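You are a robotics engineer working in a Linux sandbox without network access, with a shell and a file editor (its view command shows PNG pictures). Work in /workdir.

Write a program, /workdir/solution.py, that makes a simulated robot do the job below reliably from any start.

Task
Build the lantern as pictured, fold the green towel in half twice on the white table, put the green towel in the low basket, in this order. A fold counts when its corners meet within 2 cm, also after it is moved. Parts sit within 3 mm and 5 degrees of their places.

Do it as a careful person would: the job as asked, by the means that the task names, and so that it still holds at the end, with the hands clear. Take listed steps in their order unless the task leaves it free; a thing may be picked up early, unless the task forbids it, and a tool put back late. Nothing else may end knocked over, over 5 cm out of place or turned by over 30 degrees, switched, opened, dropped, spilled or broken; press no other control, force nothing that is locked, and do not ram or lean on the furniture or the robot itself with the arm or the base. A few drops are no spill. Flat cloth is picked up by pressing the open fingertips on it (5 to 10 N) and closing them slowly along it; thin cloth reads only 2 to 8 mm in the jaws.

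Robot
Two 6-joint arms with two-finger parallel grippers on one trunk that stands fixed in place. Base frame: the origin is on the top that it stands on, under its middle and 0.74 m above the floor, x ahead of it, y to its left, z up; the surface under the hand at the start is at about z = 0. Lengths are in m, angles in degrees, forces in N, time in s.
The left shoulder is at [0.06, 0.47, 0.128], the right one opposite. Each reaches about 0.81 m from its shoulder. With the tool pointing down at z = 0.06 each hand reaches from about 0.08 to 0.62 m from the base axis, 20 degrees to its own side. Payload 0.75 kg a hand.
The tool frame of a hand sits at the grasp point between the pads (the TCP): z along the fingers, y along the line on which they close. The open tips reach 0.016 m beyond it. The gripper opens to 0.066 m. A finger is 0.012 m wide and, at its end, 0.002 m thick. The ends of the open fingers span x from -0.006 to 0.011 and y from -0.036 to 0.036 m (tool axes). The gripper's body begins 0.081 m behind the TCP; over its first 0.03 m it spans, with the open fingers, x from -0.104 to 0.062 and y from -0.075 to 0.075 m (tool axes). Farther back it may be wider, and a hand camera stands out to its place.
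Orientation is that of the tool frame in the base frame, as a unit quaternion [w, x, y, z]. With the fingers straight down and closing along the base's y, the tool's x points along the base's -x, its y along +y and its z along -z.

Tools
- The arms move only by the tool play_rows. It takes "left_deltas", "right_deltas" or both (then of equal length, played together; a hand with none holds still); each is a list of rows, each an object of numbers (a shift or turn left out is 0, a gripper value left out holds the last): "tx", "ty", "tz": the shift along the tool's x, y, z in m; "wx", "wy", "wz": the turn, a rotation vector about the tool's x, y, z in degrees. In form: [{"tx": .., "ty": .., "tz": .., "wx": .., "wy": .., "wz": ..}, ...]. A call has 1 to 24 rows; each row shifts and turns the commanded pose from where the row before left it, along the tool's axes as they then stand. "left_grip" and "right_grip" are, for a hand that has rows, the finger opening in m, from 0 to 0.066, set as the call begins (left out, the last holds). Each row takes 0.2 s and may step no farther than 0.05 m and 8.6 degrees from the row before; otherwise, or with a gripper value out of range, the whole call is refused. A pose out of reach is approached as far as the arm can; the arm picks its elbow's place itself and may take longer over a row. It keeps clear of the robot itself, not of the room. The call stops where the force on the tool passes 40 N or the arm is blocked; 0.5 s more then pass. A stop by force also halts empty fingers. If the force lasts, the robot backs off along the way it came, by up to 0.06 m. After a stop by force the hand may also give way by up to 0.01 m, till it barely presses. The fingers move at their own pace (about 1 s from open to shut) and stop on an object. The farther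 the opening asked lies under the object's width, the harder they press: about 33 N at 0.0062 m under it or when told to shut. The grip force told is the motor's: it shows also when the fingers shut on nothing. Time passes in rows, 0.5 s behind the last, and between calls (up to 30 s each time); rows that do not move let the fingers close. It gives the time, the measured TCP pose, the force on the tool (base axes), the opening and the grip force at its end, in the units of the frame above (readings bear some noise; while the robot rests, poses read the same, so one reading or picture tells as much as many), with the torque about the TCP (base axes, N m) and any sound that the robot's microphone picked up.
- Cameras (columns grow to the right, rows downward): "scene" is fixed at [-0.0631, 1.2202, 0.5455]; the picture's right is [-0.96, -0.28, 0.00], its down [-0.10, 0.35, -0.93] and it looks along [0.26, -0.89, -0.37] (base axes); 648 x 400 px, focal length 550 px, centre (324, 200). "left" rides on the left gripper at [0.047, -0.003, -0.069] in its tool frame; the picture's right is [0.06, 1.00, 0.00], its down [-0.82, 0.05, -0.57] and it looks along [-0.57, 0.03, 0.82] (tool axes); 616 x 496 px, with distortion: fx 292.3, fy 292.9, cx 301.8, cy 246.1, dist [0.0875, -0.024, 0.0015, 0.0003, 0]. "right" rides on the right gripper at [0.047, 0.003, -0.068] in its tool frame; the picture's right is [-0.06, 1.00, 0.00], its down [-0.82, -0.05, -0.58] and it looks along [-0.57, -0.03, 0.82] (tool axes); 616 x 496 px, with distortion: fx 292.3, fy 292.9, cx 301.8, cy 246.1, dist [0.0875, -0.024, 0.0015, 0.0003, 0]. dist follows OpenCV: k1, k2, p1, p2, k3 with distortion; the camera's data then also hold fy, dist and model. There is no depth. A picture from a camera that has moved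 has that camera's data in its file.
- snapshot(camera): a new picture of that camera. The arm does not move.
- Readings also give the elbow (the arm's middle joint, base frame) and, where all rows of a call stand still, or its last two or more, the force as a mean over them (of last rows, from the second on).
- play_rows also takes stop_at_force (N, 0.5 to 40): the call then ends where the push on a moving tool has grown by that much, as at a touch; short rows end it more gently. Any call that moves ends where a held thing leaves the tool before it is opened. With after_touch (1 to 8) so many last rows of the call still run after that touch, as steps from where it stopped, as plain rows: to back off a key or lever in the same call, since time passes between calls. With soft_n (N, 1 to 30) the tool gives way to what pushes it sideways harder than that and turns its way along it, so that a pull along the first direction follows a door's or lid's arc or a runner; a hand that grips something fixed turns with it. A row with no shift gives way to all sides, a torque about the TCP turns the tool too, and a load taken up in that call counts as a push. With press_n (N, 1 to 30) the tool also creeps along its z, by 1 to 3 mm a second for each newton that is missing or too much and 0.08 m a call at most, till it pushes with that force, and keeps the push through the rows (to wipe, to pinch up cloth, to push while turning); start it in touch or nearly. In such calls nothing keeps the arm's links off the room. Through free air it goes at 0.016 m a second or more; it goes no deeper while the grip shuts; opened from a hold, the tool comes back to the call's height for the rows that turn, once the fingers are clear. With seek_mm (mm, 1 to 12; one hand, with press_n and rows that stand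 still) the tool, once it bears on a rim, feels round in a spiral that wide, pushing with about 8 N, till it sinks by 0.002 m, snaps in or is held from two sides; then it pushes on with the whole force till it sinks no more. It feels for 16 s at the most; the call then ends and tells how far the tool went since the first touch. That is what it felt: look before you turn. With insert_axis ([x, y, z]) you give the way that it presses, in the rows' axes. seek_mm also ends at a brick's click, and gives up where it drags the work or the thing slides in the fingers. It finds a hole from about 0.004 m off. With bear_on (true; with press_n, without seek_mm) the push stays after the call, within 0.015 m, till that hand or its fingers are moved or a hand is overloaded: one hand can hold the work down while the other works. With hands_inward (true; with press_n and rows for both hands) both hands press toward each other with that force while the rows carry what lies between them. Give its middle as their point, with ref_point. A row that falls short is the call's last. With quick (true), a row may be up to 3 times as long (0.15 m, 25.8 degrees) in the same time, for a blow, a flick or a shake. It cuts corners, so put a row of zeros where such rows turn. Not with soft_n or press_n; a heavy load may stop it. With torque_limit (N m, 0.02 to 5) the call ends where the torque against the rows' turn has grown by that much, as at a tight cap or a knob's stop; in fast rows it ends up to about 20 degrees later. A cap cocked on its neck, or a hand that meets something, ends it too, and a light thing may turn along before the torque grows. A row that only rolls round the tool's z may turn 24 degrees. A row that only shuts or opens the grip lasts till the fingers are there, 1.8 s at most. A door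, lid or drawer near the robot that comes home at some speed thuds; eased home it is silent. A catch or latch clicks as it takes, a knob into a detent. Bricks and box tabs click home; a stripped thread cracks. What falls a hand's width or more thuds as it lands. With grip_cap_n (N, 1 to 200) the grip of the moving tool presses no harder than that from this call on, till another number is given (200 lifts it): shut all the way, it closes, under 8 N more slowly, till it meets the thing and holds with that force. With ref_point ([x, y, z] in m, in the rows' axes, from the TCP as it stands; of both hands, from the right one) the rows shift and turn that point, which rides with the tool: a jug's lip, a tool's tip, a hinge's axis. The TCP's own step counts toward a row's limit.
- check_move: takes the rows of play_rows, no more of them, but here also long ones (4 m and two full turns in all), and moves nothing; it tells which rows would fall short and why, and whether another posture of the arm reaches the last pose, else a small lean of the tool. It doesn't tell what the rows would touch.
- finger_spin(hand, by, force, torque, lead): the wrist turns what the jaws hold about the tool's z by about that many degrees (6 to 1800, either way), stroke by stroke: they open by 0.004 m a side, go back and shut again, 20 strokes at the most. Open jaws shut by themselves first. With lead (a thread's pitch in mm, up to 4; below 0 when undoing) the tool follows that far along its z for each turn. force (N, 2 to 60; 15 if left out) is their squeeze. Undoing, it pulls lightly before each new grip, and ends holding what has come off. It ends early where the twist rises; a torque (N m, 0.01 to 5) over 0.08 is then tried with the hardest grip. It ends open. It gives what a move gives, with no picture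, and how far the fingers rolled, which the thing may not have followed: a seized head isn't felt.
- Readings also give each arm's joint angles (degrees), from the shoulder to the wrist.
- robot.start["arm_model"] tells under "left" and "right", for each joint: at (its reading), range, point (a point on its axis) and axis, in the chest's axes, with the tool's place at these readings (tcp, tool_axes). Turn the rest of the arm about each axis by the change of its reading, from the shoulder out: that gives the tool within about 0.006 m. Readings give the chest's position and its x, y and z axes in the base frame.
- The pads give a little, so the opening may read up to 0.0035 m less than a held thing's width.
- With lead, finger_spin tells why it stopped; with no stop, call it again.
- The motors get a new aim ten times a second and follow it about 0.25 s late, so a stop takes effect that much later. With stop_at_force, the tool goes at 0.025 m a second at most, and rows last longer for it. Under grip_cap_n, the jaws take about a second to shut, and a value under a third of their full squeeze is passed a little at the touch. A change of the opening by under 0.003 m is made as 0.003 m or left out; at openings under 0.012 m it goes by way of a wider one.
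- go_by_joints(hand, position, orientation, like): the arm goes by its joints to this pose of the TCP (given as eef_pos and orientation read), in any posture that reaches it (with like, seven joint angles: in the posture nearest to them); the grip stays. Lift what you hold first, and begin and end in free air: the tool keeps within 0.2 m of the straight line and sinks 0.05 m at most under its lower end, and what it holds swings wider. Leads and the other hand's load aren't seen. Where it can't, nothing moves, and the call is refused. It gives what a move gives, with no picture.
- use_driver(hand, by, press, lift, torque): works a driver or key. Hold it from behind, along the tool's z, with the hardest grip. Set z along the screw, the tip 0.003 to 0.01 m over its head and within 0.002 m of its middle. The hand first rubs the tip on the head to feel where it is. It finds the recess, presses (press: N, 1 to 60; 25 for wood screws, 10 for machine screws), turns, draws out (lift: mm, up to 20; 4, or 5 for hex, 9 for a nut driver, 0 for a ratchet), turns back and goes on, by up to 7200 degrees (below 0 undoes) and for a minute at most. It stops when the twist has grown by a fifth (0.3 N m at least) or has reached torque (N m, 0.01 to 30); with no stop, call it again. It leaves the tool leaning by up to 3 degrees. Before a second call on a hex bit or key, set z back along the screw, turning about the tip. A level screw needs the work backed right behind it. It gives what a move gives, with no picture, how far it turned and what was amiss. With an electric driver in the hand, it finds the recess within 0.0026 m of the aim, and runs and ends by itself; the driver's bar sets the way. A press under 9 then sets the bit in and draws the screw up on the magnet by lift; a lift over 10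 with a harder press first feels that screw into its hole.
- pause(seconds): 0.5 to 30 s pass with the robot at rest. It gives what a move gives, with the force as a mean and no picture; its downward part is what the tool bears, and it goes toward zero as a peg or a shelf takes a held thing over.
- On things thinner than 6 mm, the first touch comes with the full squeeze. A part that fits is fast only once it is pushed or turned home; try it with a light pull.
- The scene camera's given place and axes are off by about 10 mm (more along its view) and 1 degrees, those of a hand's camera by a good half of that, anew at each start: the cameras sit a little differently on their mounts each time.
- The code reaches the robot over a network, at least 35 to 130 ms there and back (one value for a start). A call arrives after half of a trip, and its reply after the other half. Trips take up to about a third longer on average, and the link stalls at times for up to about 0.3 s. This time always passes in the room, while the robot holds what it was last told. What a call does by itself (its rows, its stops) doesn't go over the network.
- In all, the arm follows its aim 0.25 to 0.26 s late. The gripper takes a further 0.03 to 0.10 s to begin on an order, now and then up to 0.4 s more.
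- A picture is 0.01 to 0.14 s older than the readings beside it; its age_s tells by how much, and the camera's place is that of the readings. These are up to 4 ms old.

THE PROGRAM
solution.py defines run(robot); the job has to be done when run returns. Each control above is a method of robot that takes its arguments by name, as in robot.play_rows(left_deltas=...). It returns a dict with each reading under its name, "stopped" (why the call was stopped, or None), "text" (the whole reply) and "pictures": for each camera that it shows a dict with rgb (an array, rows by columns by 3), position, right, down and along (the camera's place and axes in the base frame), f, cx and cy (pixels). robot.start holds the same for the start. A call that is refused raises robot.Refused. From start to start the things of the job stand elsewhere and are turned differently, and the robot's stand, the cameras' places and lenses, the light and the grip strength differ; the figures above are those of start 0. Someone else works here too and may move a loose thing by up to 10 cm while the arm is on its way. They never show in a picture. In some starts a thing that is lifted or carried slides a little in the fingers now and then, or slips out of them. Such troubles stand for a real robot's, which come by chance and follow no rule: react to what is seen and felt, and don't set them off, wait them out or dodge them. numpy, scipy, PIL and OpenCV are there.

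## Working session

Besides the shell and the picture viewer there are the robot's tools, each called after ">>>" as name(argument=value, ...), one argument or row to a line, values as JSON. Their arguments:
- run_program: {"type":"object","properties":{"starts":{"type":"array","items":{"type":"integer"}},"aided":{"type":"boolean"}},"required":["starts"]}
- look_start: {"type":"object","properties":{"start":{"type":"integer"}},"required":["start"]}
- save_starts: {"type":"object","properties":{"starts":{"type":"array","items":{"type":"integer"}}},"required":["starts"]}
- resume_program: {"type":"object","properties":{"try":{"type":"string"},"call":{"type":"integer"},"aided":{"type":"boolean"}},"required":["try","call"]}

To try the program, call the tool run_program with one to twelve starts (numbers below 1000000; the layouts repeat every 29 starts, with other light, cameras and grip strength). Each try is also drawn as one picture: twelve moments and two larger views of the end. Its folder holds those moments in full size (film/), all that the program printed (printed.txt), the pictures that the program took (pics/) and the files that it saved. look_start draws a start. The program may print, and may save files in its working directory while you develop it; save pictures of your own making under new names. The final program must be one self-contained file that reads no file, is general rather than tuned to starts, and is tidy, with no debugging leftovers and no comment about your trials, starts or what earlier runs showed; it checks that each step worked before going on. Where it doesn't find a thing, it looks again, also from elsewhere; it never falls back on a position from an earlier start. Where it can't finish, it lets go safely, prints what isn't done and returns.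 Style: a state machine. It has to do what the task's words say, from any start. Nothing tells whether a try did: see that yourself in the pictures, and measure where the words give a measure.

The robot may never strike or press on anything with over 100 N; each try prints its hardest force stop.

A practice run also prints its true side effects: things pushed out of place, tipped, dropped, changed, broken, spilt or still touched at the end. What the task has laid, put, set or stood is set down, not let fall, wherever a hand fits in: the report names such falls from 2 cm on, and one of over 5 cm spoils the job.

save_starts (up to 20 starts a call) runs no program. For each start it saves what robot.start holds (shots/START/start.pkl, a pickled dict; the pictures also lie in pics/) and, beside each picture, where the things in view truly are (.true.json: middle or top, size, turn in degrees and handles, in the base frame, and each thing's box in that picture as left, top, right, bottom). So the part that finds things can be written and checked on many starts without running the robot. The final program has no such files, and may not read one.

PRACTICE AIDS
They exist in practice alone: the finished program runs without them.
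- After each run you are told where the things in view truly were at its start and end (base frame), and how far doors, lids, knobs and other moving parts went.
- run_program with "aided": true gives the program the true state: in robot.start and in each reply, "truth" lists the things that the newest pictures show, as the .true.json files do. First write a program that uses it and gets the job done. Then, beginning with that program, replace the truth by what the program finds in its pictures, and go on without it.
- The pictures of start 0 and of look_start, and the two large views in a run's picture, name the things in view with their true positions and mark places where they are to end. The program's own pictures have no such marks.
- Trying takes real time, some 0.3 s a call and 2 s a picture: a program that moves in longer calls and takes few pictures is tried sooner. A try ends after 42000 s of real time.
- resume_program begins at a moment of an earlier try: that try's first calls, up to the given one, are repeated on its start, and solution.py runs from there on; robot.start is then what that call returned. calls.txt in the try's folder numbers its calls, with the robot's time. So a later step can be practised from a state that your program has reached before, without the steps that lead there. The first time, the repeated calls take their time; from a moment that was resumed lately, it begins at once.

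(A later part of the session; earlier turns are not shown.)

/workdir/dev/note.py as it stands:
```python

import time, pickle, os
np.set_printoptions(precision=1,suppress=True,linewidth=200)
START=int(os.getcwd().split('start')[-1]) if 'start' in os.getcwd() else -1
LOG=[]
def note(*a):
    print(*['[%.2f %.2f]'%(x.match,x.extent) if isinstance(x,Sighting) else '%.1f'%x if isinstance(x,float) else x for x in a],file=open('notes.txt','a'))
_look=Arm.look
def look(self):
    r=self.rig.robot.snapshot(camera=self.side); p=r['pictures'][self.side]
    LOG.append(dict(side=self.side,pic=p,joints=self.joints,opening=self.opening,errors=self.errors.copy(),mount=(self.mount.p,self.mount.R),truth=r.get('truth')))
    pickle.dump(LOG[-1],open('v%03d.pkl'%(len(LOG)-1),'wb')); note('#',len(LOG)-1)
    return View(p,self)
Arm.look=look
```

```bash
cd /workdir; cat src/60_cloth.py
```

```text
# ---------------------------------------------------------------- finding the towel and the basket

LAYER = 0.005                              # what each layer of the towel adds to its height


def level(layers):
    """Height of the uppermost of so many layers."""
    return layers * LAYER - 0.002


def cloth_from_above(view, chart, z):
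    """On a chart: how much each place looks like the towel, its brightness, and where the view shows it."""
    light, valid = view.from_above(chart, z)
    light = light * view.white / view.white[1] / view.arm.tint + 0.002
    green = np.log(light[..., 1] / light[..., 0]) + 0.5 * np.log(light[..., 1] / light[..., 2])
    return np.float32(np.clip((green - 0.15) / 0.25, 0, 1)), np.float32(np.log(light[..., 1] + 0.01)), np.float32(valid)


def slid(image, cells):
    """The image as it is so many cells farther on."""
    return cv2.warpAffine(image, np.float32([[1, 0, -cells[1]], [0, 1, -cells[0]]]), image.shape[::-1])


def line_mean(image, along, start, end):
    """The mean of an image along a line from each of its cells."""
    half = int(max(abs(start), abs(end))) + 1
    kernel = np.zeros((2 * half + 1, 2 * half + 1), np.float32)
    np.add.at(kernel, tuple(np.int32(np.round(half + np.outer(along[:2], np.linspace(start, end, 200))))), 1 / 200)
    return cv2.filter2D(image, -1, kernel, borderType=cv2.BORDER_CONSTANT)


class Corner:
    """A corner of the cloth, with the heading from its tip into the cloth."""

    def __init__(self, tip, inward, score=0.0):
        self.tip, self.inward, self.score = np.array(tip, float), inward, score

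    def inset(self, depth):
        return self.tip + direction(self.inward) * depth


def find_corner(view, guess, slack, uppermost=True, side_length=0.06):
    """The corner near a guess: that of the uppermost layer, whose edges cast thin shadows, or that of the outline."""
    step = MM if slack < 0.05 else 2 * MM
    chart = Chart(guess.tip - slack - side_length - 0.02, guess.tip + slack + side_length + 0.02, step)
    green, bright, valid = cloth_from_above(view, chart, guess.tip[2])
    scores, headings = [], []
    for side in (1, -1):
        angles, rays = guess.inward + side * 45 + np.arange(-24, 25, 3), []
        for angle in angles:
            along, out = direction(angle), direction(angle + side * 90) * MM / step
            greens, brights = (line_mean(image, along, -0.004 / step, 0.004 / step) for image in (green, bright))
            inside, outside = slid(greens, -2.5 * out), slid(greens, 2.5 * out)
            edge = inside - outside
            if uppermost:
                shadow = slid(brights, 2 * out)
                depth = np.minimum(slid(brights, -2 * out), slid(brights, 11 * out) + 0.02) - shadow
                edge = 0.6 * edge + inside * outside * depth / (np.abs(depth) + 0.08)
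            shown = np.float32(slid(valid, -6 * out) + slid(valid, 11 * out) > 1.99)
            total, count = (line_mean(np.float32(image), along, 0.003 / step, side_length / step) for image in (edge * shown, shown))
            rays.append(total / (count + 0.15) * 1.15 - 0.003 * abs(angle - angles.mean()))
        scores.append(np.max(rays, axis=0))
        headings.append(angles[np.argmax(rays, axis=0)])
    away = np.linalg.norm(chart.points(guess.tip[2]) - guess.tip, axis=2) / slack
    merit = np.where((away < 1) & (valid > 0), scores[0] + scores[1] + 0.5 * np.minimum(*scores) - 0.15 * away, -1)
    cell = np.unravel_index(merit.argmax(), merit.shape)
    score = min(scores[0][cell], scores[1][cell])
    note("corner", chart.place(cell) / MM, headings[0][cell], headings[1][cell], "%.2f %.2f" % (scores[0][cell], scores[1][cell]))
    if merit[cell] < 0 or score < 0.38:
        return None
    return Corner(at_height(chart.place(cell), guess.tip[2]), (headings[0][cell] + headings[1][cell]) / 2, score)


class Spread:
    """The towel's outline in some views, and the four-sided figure that it fills or would fill if it lay open."""

    def __init__(self, views, z):
        self.chart = chart = Chart((0.0, -0.62), (0.72, 0.62), 0.002)
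        seen, green = np.zeros((2, *chart.shape))
        for view in views:
            cloth, _, valid = cloth_from_above(view, chart, z)
            weight = valid * (view.camera.p[2] / np.sum((chart.points() - view.camera.p) ** 2, axis=2)) ** 2
            seen, green = seen + weight, green + weight * cloth
        mask = cv2.morphologyEx(np.uint8(green > 0.5 * seen), cv2.MORPH_OPEN, disc(2))
        count, labels, stats, _ = cv2.connectedComponentsWithStats(mask)
        areas = np.r_[0, stats[1:, cv2.CC_STAT_AREA]] * chart.step ** 2
        self.mask, self.area, self.z = np.uint8(labels == areas.argmax()), areas.max(), z
        cells = max(cv2.findContours(self.mask, cv2.RETR_EXTERNAL, cv2.CHAIN_APPROX_NONE)[0], key=len)[:, 0, ::-1]
        self.rim = chart.place(cells)
        self.unseen = self.rim[cv2.erode(np.uint8(seen > 0), disc(3))[tuple(cells.T)] == 0]

    def measure(self):
        """Finds the corners, the middle, the heading of the sides that run away from the robot, and the size."""
        self.corners = self.four_sides(self.z)
        for corner in self.corners:
            outermost = self.rim[(self.rim @ direction(corner.inward)[:2]).argmin()]
            if self.flap(corner) is None and length(outermost - corner.tip[:2]) < 0.035:
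                corner.tip = at_height(outermost, self.z) - direction(corner.inward) * 0.003
        a, b, c, d = (at_height(corner.tip, 0) for corner in self.corners)
        self.middle, self.turn = (a + b + c + d) / 4, heading(b + c - a - d + np.cross(c + d - a - b, UP))
        self.depth, self.width = length(b + c - a - d) / 2, length(c + d - a - b) / 2
        return self

    def leading_spot(self, way, margin):
        """The place on the towel that lies foremost when it slides this way, a margin inside its rim."""
        inside = cv2.distanceTransform(self.mask, cv2.DIST_L2, 5) * self.chart.step
        spots = self.middle + unit(way) * np.arange(0, 0.3, 0.005)[:, None]
        return spots[np.flatnonzero(np.r_[True, self.chart.lookup(inside, spots)[1:] >= margin]).max()]

    def four_sides(self, z):
        """The corners in turn: near right, far right, far left, near left."""
        tangents = np.roll(self.rim, -6, 0) - np.roll(self.rim, 6, 0)
        facing = np.degrees(np.arctan2(tangents[:, 1], tangents[:, 0])) - 90
        turn = max(range(-44, 46), key=lambda t: np.exp(-(((facing - t + 45) % 90 - 45) / 8) ** 2).sum() * (1 - abs(t) / 200))
        sides = []
        for nominal in turn + np.array([180, 270, 0, 90]):
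            lines = []
            for angle in nominal + np.arange(-18, 19):
                normal = direction(angle)[:2]
                offsets = self.rim[np.abs(wrapped(facing - angle)) < 25] @ normal
                support = (np.abs(offsets - offsets[:, None]) < 0.003).sum(1)
                lines += [(support.max(), angle, offsets[support == support.max()].mean())] if len(offsets) else []
            if not lines:
                raise Trouble("the towel's outline has no four sides")
            sides.append(max(lines)[1:])
        return [Corner(at_height(np.linalg.solve([direction(a)[:2], direction(b)[:2]], [s, t]), z), a + wrapped(b - a) / 2 + 180)
                for (a, s), (b, t) in zip(sides, sides[1:] + sides[:1])]

    def flap(self, corner):
        """Where a corner should lie that has been turned over onto the towel; None if it lies out flat."""
        nearest = self.rim[np.linalg.norm(self.rim - corner.tip[:2], axis=1).argmin()]
        if length(nearest - corner.tip[:2]) < 0.025:
            return None
        crease = self.rim[np.linalg.norm(self.rim - nearest, axis=1) < 0.7 * length(nearest - corner.tip[:2])]
        normal = at_height(np.linalg.svd(crease - crease.mean(0), full_matrices=False)[2][1], 0)
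        depth = (at_height(crease.mean(0), 0) - corner.tip) @ normal
        tip = corner.tip + normal * 2 * depth
        return Corner(at_height(tip, level(2)), 2 * heading(normal) + 180 - corner.inward)


class Basket:
    """The low wire basket: the middle of its floor and the heading of its long sides."""

    LENGTH, WIDTH, HEIGHT = 0.368, 0.188, 0.068    # of its rim
    FLOOR = 0.005

    def __init__(self, middle, turn):
        self.frame, self.middle, self.turn = Pose(middle, about_z(turn)), middle, turn

    def clearance(self, points):
        beyond = np.abs(self.frame.inward(points)) - [self.LENGTH / 2, self.WIDTH / 2, self.HEIGHT]
        return np.where(beyond.max(1) > 0, np.linalg.norm(np.maximum(beyond, 0), axis=1), beyond.max(1)).min()


def find_basket(views, near, sides_needed, turns=np.arange(-90, 90, 1.5)):
    """The basket near a place, by the dark wire of its rim; None unless so many of its sides show."""
    chart = Chart(near - 0.42, near + 0.42, 0.003)
    wire, seen = np.zeros((2, *chart.shape), np.float32)
    for view in views:
        light, valid = view.from_above(chart, Basket.HEIGHT)
        bright = np.log(light[..., 1] + 0.02)
        valid = cv2.erode(np.uint8(valid), disc(2))
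        wire += valid * np.clip(cv2.morphologyEx(bright, cv2.MORPH_BLACKHAT, disc(3)), 0, 1.2) * np.clip(1.5 - 5 * light[..., 1], 0, 1)
        seen += valid
    shown = np.float32(seen > 0)
    wire = blurred(wire / np.maximum(seen, 1), 0.6)
    best = (0.0, None, None)
    for turn in turns:
        sides = []
        for angle, long, apart in ((turn, Basket.LENGTH, Basket.WIDTH), (turn + 90, Basket.WIDTH, Basket.LENGTH)):
            half, out = (long / 2 - 0.015) / chart.step, direction(angle + 90) / chart.step
            total, count = (line_mean(image, direction(angle), -half, half) for image in (wire, shown))
            line = total / (count + 0.1)
            sides += [slid(line, out * way * apart / 2) - 0.5 * slid(line, out * way * (apart / 2 + 0.009)) for way in (1, -1)]
        merit = np.mean(sides, axis=0) + np.sort(sides, axis=0)[-sides_needed]
        if merit.max() > best[0]:
            cell = np.unravel_index(merit.argmax(), merit.shape)
            best = (merit.max(), Basket(at_height(chart.place(cell), 0), turn), sorted(side[cell] for side in sides))
    note("basket", best[1] and best[1].middle / MM, best[1] and best[1].turn, np.array(best[2] or [0]) * 100)
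    return best[1] if best[1] and best[2][-sides_needed] > 0.3 else None
```

```bash
cd /workdir; cat src/90_job.py; cat mk.sh; ls dev; wc -l src/*
```

```text
# ---------------------------------------------------------------- the job

class Job:
    """The state machine. Each state does one step and names the next; trouble leads to its fallback state."""

    FALLBACK = {"survey": "survey", "place_foot": "put_back", "pick_part": "put_back", "fit_part": "put_back",
                "check_part": "put_back", "put_back": "put_back", "find_basket": "find_basket", "finish": None}
    PATIENCE = 10                          # setbacks allowed for one part or one fold

    def __init__(self, robot):
        self.rig = Rig(robot)
        self.lantern, self.towel = Lantern(self.rig), None
        self.state, self.setbacks = "survey", 0
        self.parts = list(PARTS)           # still to be put in place
        self.carried = False               # whether the part in turn has been over the lantern

    def step(self):
        try:
            self.state = getattr(self, self.state)()
        except (Trouble, self.rig.robot.Refused) as trouble:
            print(f"{self.state}: {trouble}")
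            note("TROUBLE", trouble)
            self.setbacks += 4 if self.state == "survey" else 1
            self.state = self.FALLBACK.get(self.state, "let_go") if self.setbacks <= self.PATIENCE else None

    def park(self, arm, bearing, reach=0.24):
        arm.travel(Pose(at_height(arm.shoulder + direction(bearing) * reach, 0.24), hand_axes(bearing)), 0.2, OPEN)

    def survey(self):
        self.park(self.rig.right, 40)
        self.lantern.survey()
        self.park(self.rig.left, 0)
        self.lantern.calibrate_other_arm(self.rig.right)
        self.park(self.rig.right, 40)
        return "place_foot"

    def next_part(self):
        self.parts.pop(0)
        self.setbacks, self.carried = 0, False
        return "pick_part" if self.parts else "find_basket"

    def place_foot(self):
        site = self.lantern.site()
        if length((site - self.lantern.places[FOOT])[:2]) > 0.01:
            self.lantern.pick(FOOT)
            self.lantern.set_down(FOOT, site)
            if not self.lantern.find_foot(self.rig.left.look(), 0.006):
                raise Trouble("the foot does not stand where it was set down")
        return self.next_part()

    def pick_part(self):
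        self.lantern.pick(self.parts[0])
        return "fit_part"

    def fit_part(self):
        self.carried = True
        self.lantern.fit(self.parts[0])
        return "check_part"

    def check_part(self):
        self.carried = False
        if not self.lantern.is_seated(self.parts[0]):
            raise Trouble(f"the {self.parts[0].name} does not sit in its place")
        self.lantern.accept(self.parts[0])
        return self.next_part()

    def put_back(self):
        fallen = self.carried and not self.lantern.is_holding()
        self.lantern.put_back(self.parts[0])
        self.carried = fallen
        if self.lantern.foot_lost:
            self.lantern.look_for(FOOT)
        if self.parts[0] is FOOT:
            return "place_foot"
        return "check_part" if fallen else "pick_part"

    def find_basket(self):
        self.towel = self.towel or Towel(self.rig, self.lantern.places[FOOT])
        self.towel.find_basket()
        return "look_at_towel"

    def look_at_towel(self):
        towel, folds = self.towel, self.towel.folds
        towel.look_over()
        if towel.folds > folds:
            self.setbacks = 0
        if towel.folds == 0 and towel.wrong_corner():
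            return "turn_corner"
        if towel.out_of_place():
            return "slide_towel"
        return ("fold_once", "check_half", "pick_up_towel")[towel.folds]

    def turn_corner(self):
        self.setbacks += 1
        self.towel.turn_corner()
        return "look_at_towel"

    def slide_towel(self):
        self.setbacks += 1
        self.towel.slide()
        return "look_at_towel" if self.setbacks <= self.PATIENCE else None

    def fold_once(self):
        self.towel.fold_once()
        return "look_at_towel"

    def check_half(self):
        for corner in self.towel.spread.corners[2:]:
            self.towel.misfit(self.rig.left, corner, 2)
        return "fold_twice"

    def fold_twice(self):
        self.towel.fold_twice()
        return "look_at_towel"

    def pick_up_towel(self):
        self.towel.misfit(self.rig.right, self.towel.spread.corners[3], 4)
        self.towel.pick_up()
        return "lay_in_basket"

    def lay_in_basket(self):
        self.towel.lay_in()
        return "check_basket"

    def check_basket(self):
        self.towel.hands.look_at(self.towel.hands.basket.middle - [0.08, 0, 0])
        return None

    def let_go(self):
        self.towel.hands.let_go()
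        return "look_at_towel"


def run(robot):
    job = Job(robot)
    while job.state:
        job.step()
#!/bin/bash
# usage: mk.sh [python lines]  builds the practice solution.py from src/*, the practice hooks and the given lines
cd /workdir; (cat src/*.py dev/note.py dev/hooks.py; for x in "$@"; do if [ -f "$x" ]; then cat "$x"; else echo "$x"; fi; done) > solution.py; python3 -c "import ast;ast.parse(open('/workdir/solution.py').read())" && wc -l solution.py
all.sh
base0.py
cal1.py
cal2.py
cal3.py
cal4.py
cal5.py
cal6.py
carry.py
cloth_lib.py
common.py
data.py
e1.py
e10.py
e2.py
e3.py
e4.py
e5.py
e6.py
e7.py
e8.py
e9.py
exp_band.py
exp_cloth1.py
exp_cloth2.py
exp_cloth3.py
exp_cloth4.py
exp_cloth5.py
exp_cloth6.py
exp_cloth7.py
exp_cloth8.py
exp_fine.py
exp_fric.py
exp_l1.py
exp_step.py
exp_tv.py
from031.py
hooks.py
kin0.py
lib.py
montage.py
mosaic.py
n.sh
note.py
old_60.py
old_70.py
p_band.py
relay.py
sc.py
show.py
t_basket.py
t_cal.py
t_cal2.py
t_chart.py
t_cloth.py
t_col.py
t_cup.py
t_p2.py
t_parts.py
t_rims.py
t_roll.py
t_survey.py
t_tea.py
t_tea2.py
t_zoom.py
truth.py
tw.py
v.py
vc.py
vis0.py
vv.py
   101 src/10_geometry.py
   159 src/20_camera.py
   246 src/30_arm.py
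   278 src/40_parts.py
   429 src/50_lantern.py
   182 src/60_cloth.py
   394 src/70_towel.py
   139 src/90_job.py
  1928 total
```

```bash
cd /workdir; cat src/10_geometry.py src/30_arm.py
```

```text
"""Builds the candle lantern, folds the green towel twice and lays it in the low basket.

Both arms read their own place a few degrees wrong, so each one first calibrates itself
from what its hand camera sees. A state machine (class Job) then does the steps in order
and checks each of them by eye or by touch before it goes on.
"""
import cv2
import numpy as np
from scipy.optimize import least_squares
from scipy.spatial.transform import Rotation

MM = 0.001
UP = np.array([0.0, 0.0, 1.0])


class Trouble(Exception):
    """A step has not worked; the state machine decides what follows."""


# ---------------------------------------------------------------- geometry

def unit(v):
    return v / np.maximum(np.linalg.norm(v, axis=-1, keepdims=True), 1e-12)


def length(v):
    return float(np.linalg.norm(v))


def at_height(xy, z):
    return np.array([xy[0], xy[1], z])


def heading(v):
    return float(np.degrees(np.arctan2(v[1], v[0])))


def direction(degrees):
    return np.array([np.cos(np.radians(degrees)), np.sin(np.radians(degrees)), 0.0])


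def wrapped(degrees):
    return (degrees + 180) % 360 - 180


def about_y(degrees):
    c, s = np.cos(np.radians(degrees)), np.sin(np.radians(degrees))
    return np.array([[c, 0, s], [0, 1, 0], [-s, 0, c]])


def about_z(degrees):
    c, s = np.cos(np.radians(degrees)), np.sin(np.radians(degrees))
    return np.array([[c, -s, 0], [s, c, 0], [0, 0, 1]])


def turned(vector):
    """Rotation matrix of a rotation vector in degrees."""
    return cv2.Rodrigues(np.radians(np.asarray(vector, float)))[0]


def turn_of(R):
    """Rotation vector in degrees of a rotation matrix."""
    return np.degrees(Rotation.from_matrix(R).as_rotvec())


def hand_axes(yaw, lean=0.0):
    """Fingers down, the camera looking toward `yaw`, the tips leaning that way by `lean`."""
    return about_z(yaw) @ about_y(180 - lean)


class Pose:
    def __init__(self, p=(0, 0, 0), R=None):
        self.p = np.array(p, float)
        self.R = np.eye(3) if R is None else R

    @staticmethod
    def of(vector):
        """From a shift in mm and a rotation vector in degrees."""
        return Pose(np.asarray(vector[:3]) * MM, turned(vector[3:]))

    def __mul__(self, other):
        return Pose(self.p + self.R @ other.p, self.R @ other.R)

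    def inverse(self):
        return Pose(-self.p @ self.R, self.R.T)

    def outward(self, points):
        return points @ self.R.T + self.p

    def inward(self, points):
        return (points - self.p) @ self.R

    def shifted(self, shift):
        return Pose(self.p + shift, self.R)

    def toward(self, other, share):
        return Pose(self.p + (other.p - self.p) * share, self.R @ turned(turn_of(self.R.T @ other.R) * share))

    def tilt(self):
        return float(np.degrees(np.arccos(np.clip(self.R[2, 2], -1, 1))))


# ---------------------------------------------------------------- arms

UPPER_ARM, FOREARM, HAND = np.array([0.05955, 0.0, 0.3]), 0.3, 0.1998
JOINT_LIMITS = np.array([[-172, -100, 22, -100, 12, -170], [172, 67, 174, 100, 122, 170]])
FRICTION = np.array([0.17, 0.17, 0.4, 0.2, 0.22, 0.15])    # how far each joint trails its command, degrees
SHOULDER_FRICTION, SHOULDER_SAG = 1.1, 2.45                # more of it, and sag, for each metre of reach
STILL = dict.fromkeys(("tx", "ty", "tz", "wx", "wy", "wz"), 0.0)
OPEN = 0.066
TIPS = np.array([0.0025, 0.0, 0.016])                      # between the fingertips, tool frame


def tips_at(point, R):
    return Pose(point - R @ TIPS, R)


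class Arm:
    """One arm: its kinematics, its calibration and its moves. Poses are true poses unless named otherwise."""

    def __init__(self, rig, side):
        self.rig, self.side = rig, side
        start = rig.robot.start
        self.shoulder = np.add(start["arm_model"][side]["point"][1], start["chest position"])
        self.errors = np.zeros(12)         # joint offsets; shift and turn of the hand on the wrist (mm, degrees)
        self.tint = np.ones(3)             # the white table as this hand's camera shows it
        self.read(start)
        picture = start["pictures"][side]
        axes = Rotation.from_matrix(np.c_[picture["right"], picture["down"], picture["along"]]).as_matrix()
        self.mount = self.read_pose.inverse() * Pose(picture["position"], axes)
        self.restart()

    def read(self, reply):
        w, x, y, z = reply[self.side + "_orientation"]
        self.read_pose = Pose(reply[self.side + "_eef_pos"], Rotation.from_quat([x, y, z, w]).as_matrix())
        self.joints = self.solve(self.read_pose, stretch=True)
        self.opening = reply[self.side + "_gripper_width"]
        self.force = np.array(reply[self.side + "_ft_force"])

    def chain(self, joints):
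        upper = about_z(joints[0]) @ about_y(joints[1])
        fore = upper @ about_y(joints[2])
        R = fore @ about_z(joints[3]) @ about_y(joints[4]) @ about_z(joints[5])
        return Pose(self.shoulder + upper @ UPPER_ARM + fore[:, 2] * FOREARM + R[:, 2] * HAND, R)

    def solve(self, pose, stretch=False):
        """Joint angles, elbow up, for a pose as the arm reads it; None beyond its reach."""
        wrist = pose.p - pose.R[:, 2] * HAND - self.shoulder
        upper, skew = length(UPPER_ARM), np.arctan2(UPPER_ARM[0], UPPER_ARM[2])
        cosine = (wrist @ wrist - upper ** 2 - FOREARM ** 2) / (2 * upper * FOREARM)
        if abs(cosine) > 1 and not stretch:
            return None
        bend = np.arccos(np.clip(cosine, -1, 1))
        lift = (np.arctan2(length(wrist[:2]), wrist[2]) - skew
                - np.arctan2(FOREARM * np.sin(bend), upper + FOREARM * np.cos(bend)))
        waist, lift, elbow = heading(wrist), np.degrees(lift), np.degrees(bend + skew)
        M = (about_z(waist) @ about_y(lift + elbow)).T @ pose.R
        return np.array([waist, lift, elbow, heading(M[:, 2]), np.degrees(np.arccos(np.clip(M[2, 2], -1, 1))),
                         heading([-M[2, 0], M[2, 1]])])

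    def true_pose(self, joints, errors=None):
        errors = self.errors if errors is None else errors
        return self.chain(joints + errors[:6]) * Pose.of(errors[6:])

    def joints_for(self, pose, margin=0.0):
        """The readings at which the hand truly has this pose; None where it cannot."""
        joints = self.solve(pose * Pose.of(self.errors[6:]).inverse())
        if joints is None:
            return None
        joints = joints - self.errors[:6]
        return joints if (JOINT_LIMITS[0] + margin < joints).all() and (joints < JOINT_LIMITS[1] - margin).all() else None

    def reaches(self, *poses):
        return all(self.joints_for(pose) is not None for pose in poses)

    @property
    def pose(self):
        return self.true_pose(self.joints)

    @property
    def tips(self):
        return self.pose.outward(TIPS)

    @property
    def target(self):
        return self.true_pose(self.aim)

    def bearing(self, point):
        return heading(np.asarray(point)[:2] - self.shoulder[:2])

    def needs(self, pose):
        joints = self.joints_for(pose)
        if joints is None:
            raise Trouble(f"the {self.side} hand cannot reach {pose.p.round(3)}")
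        return joints

    def swing(self, pose, pace=1.0, start=None):
        """Joint angles, row by row, of an arc about the shoulder to this pose."""
        start, goal = self.aim if start is None else start, self.needs(pose)
        first, last = (self.chain(np.r_[0, q[1:]]).p - self.shoulder for q in (start, goal))
        travel = length(last - first) + np.radians(abs(goal[0] - start[0])) * max(first[0], last[0])
        turn = np.abs(goal - start)
        spin = abs(goal[0] - start[0] - goal[5] + start[5]) + turn[3] + abs((goal - start)[[1, 2, 4]].sum())
        count = int(max(travel / 0.04, spin / 7.5, turn.max() / 12) / pace) + 1
        path = []
        for share in np.linspace(0, 1, count + 1)[1:-1]:
            joints = start + (goal - start) * share
            place = self.shoulder + about_z(joints[0]) @ (first + (last - first) * share)
            path.append(self.solve(Pose(place, self.chain(joints).R), stretch=True))
        return path + [goal]

    def line(self, *poses, step=0.02, start=None):
        """Joint angles, row by row, of straight lines through these poses."""
        start, path = start or self.target, []
        for pose in poses:
            count = int(max(length(pose.p - start.p) / step, length(turn_of(start.R.T @ pose.R)) / 7.5)) + 1
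            path += [self.needs(start.toward(pose, (i + 1) / count)) for i in range(count)]
            start = pose
        return path

    def rows_to(self, joints):
        """Rows to these joint angles; the command leads each joint by its friction."""
        reach = length((self.chain(joints).p - self.shoulder)[:2])
        friction = FRICTION + np.eye(6)[1] * SHOULDER_FRICTION * reach
        self.lead = np.clip(self.lead + 8 * (joints - self.aim), -friction, friction)
        self.aim = joints
        start, goal = self.command, self.chain(joints + self.lead - np.eye(6)[1] * SHOULDER_SAG * (reach - 0.24))
        whole = start.inverse() * goal
        count = int(max(length(whole.p) / 0.049, length(turn_of(whole.R)) / 8.5)) + 1
        rows = []
        for i in range(count):
            pose = start.toward(goal, (i + 1) / count)
            step = self.command.inverse() * pose
            shift, turn = step.p.round(4), turn_of(step.R).round(2)       # as finely as the robot takes them
            rows.append(dict(zip(STILL, map(float, np.r_[shift, turn]))))
            self.command = self.command * Pose(shift, turned(turn))
        return rows

    def restart(self):
        """After a stop the robot's command starts afresh from where the hand is."""
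        self.command, self.aim, self.lead, self.trust = self.read_pose, self.joints, np.zeros(6), 1.0

    def follow_press(self):
        """A call with a set push moves the command along the fingers, to somewhat beyond the touch."""
        along = self.read_pose.R[:, 2]
        self.command = self.command.shifted(along * ((self.read_pose.p - self.chain(self.aim).p) @ along + 0.01))
        self.aim, self.trust = self.joints, 1.0

    def learn(self):
        """A hand that has come to rest off its aim in free air tells where the command really is."""
        aim = self.chain(self.aim)
        self.command = aim.toward(self.read_pose, self.trust) * aim.inverse() * self.command
        self.trust = max(0.5, self.trust * 0.7)

    def play(self, path, grip=None, **options):
        return self.rig.play({self: path}, {self: grip}, **options)

    def go(self, pose, grip=None, pace=1.0):
        return self.play(self.swing(pose, pace), grip)

    def move(self, *poses, step=0.02, **options):
        return self.play(self.line(*poses, step=step), **options)

    def hold_still(self, rows, grip=None, **options):
        return self.play([None] * rows, grip, free=False, **options)

    def above(self, pose, height):
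        """The pose with the fingertips raised to this height, drawn in where the reach ends."""
        lifted = pose.shifted(UP * max(0.0, height - pose.outward(TIPS)[2]))
        for inward in np.arange(0, 0.2, 0.01) if lifted.p[2] > pose.p[2] else []:
            drawn_in = lifted.shifted(-direction(self.bearing(pose.p)) * inward)
            if self.reaches(drawn_in) and self.needs(drawn_in)[2] > 32:
                return drawn_in
        return pose

    def rise(self, height):
        """Rows that bring the fingertips up to this height."""
        start = self.target
        top = self.above(start, height)
        return self.line(top, step=0.03) if top.p[2] > start.p[2] + 0.005 else []

    def travel(self, pose, height, grip=None):
        """Goes to a pose with the fingertips at least this high on the way."""
        above = self.above(pose, height)
        path = self.rise(height)
        path += self.swing(above, start=path[-1] if path else None)
        if above.p[2] > pose.p[2]:
            path += self.line(pose, step=0.025, start=above)
        return self.play(path, grip)

    def ease_down(self, pose, drop):
        """Rows that come straight down onto a pose; each joint ends from the same side every time."""
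        top, start = pose.shifted(UP * drop), self.target
        path = self.line(start.shifted(UP * max(0.0, top.p[2] - start.p[2])), top, step=0.008)
        side = np.where(self.needs(pose) - path[-1] < -0.02, -1, 1)
        return path + [path[-1] - side * [0.3, 0, 0, 0.5, 0, 0], path[-1], path[-1]] + self.line(pose, step=0.002, start=top)

    def look(self):
        return View(self.rig.robot.snapshot(camera=self.side)["pictures"][self.side], self)

    def get_to_know_camera(self, views):
        self.mount = find_mount(views, self.mount)
        self.tint = np.median([view.white / view.white[1] for view in views], axis=0)

    def viewpoint(self, place, spot, twist=0.0):
        """The hand at `place` with `spot` in the part of the picture that the fingers leave free."""
        sight = spot - place - UP * 0.06
        lean = np.degrees(np.arctan2(length(sight[:2]) + 0.04, -sight[2])) - 24
        return Pose(place, turned(unit(sight) * twist) @ hand_axes(heading(sight), lean))


class Rig:
    """Both arms and the calls that move them."""

    def __init__(self, robot):
        self.robot = robot
        self.left, self.right = Arm(self, "left"), Arm(self, "right")

    def play(self, paths, grips, free=True, **options):
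        """Plays paths of joint angles together; None is a row that stands still."""
        todo = {arm: list(path) for arm, path in paths.items()}
        while any(todo.values()):
            rows = {arm: [] for arm in todo}
            while any(todo.values()) and max(map(len, rows.values())) < 21:
                for arm, path in todo.items():
                    joints = path.pop(0) if path else None
                    rows[arm] += [STILL] if joints is None else arm.rows_to(joints)
                for some in rows.values():
                    some += [STILL] * (max(map(len, rows.values())) - len(some))
            call = {arm.side + "_deltas": some for arm, some in rows.items()}
            call.update({arm.side + "_grip": float(np.clip(grip, 0, OPEN)) for arm, grip in grips.items() if grip is not None})
            reply = self.robot.play_rows(**call, **options)
            self.left.read(reply)
            self.right.read(reply)
            cut_short = reply["stopped"] or any("out of reach" in key for key in reply)
            for arm in todo:
                if cut_short:
                    arm.restart()
                elif "press_n" in options:
                    arm.follow_press()
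                elif free and not any(todo.values()):
                    arm.learn()
            if reply["stopped"] and "stop_at_force" not in options:
                raise Trouble(reply["stopped"].split(";")[0])
            if cut_short:
                break
        return reply
```

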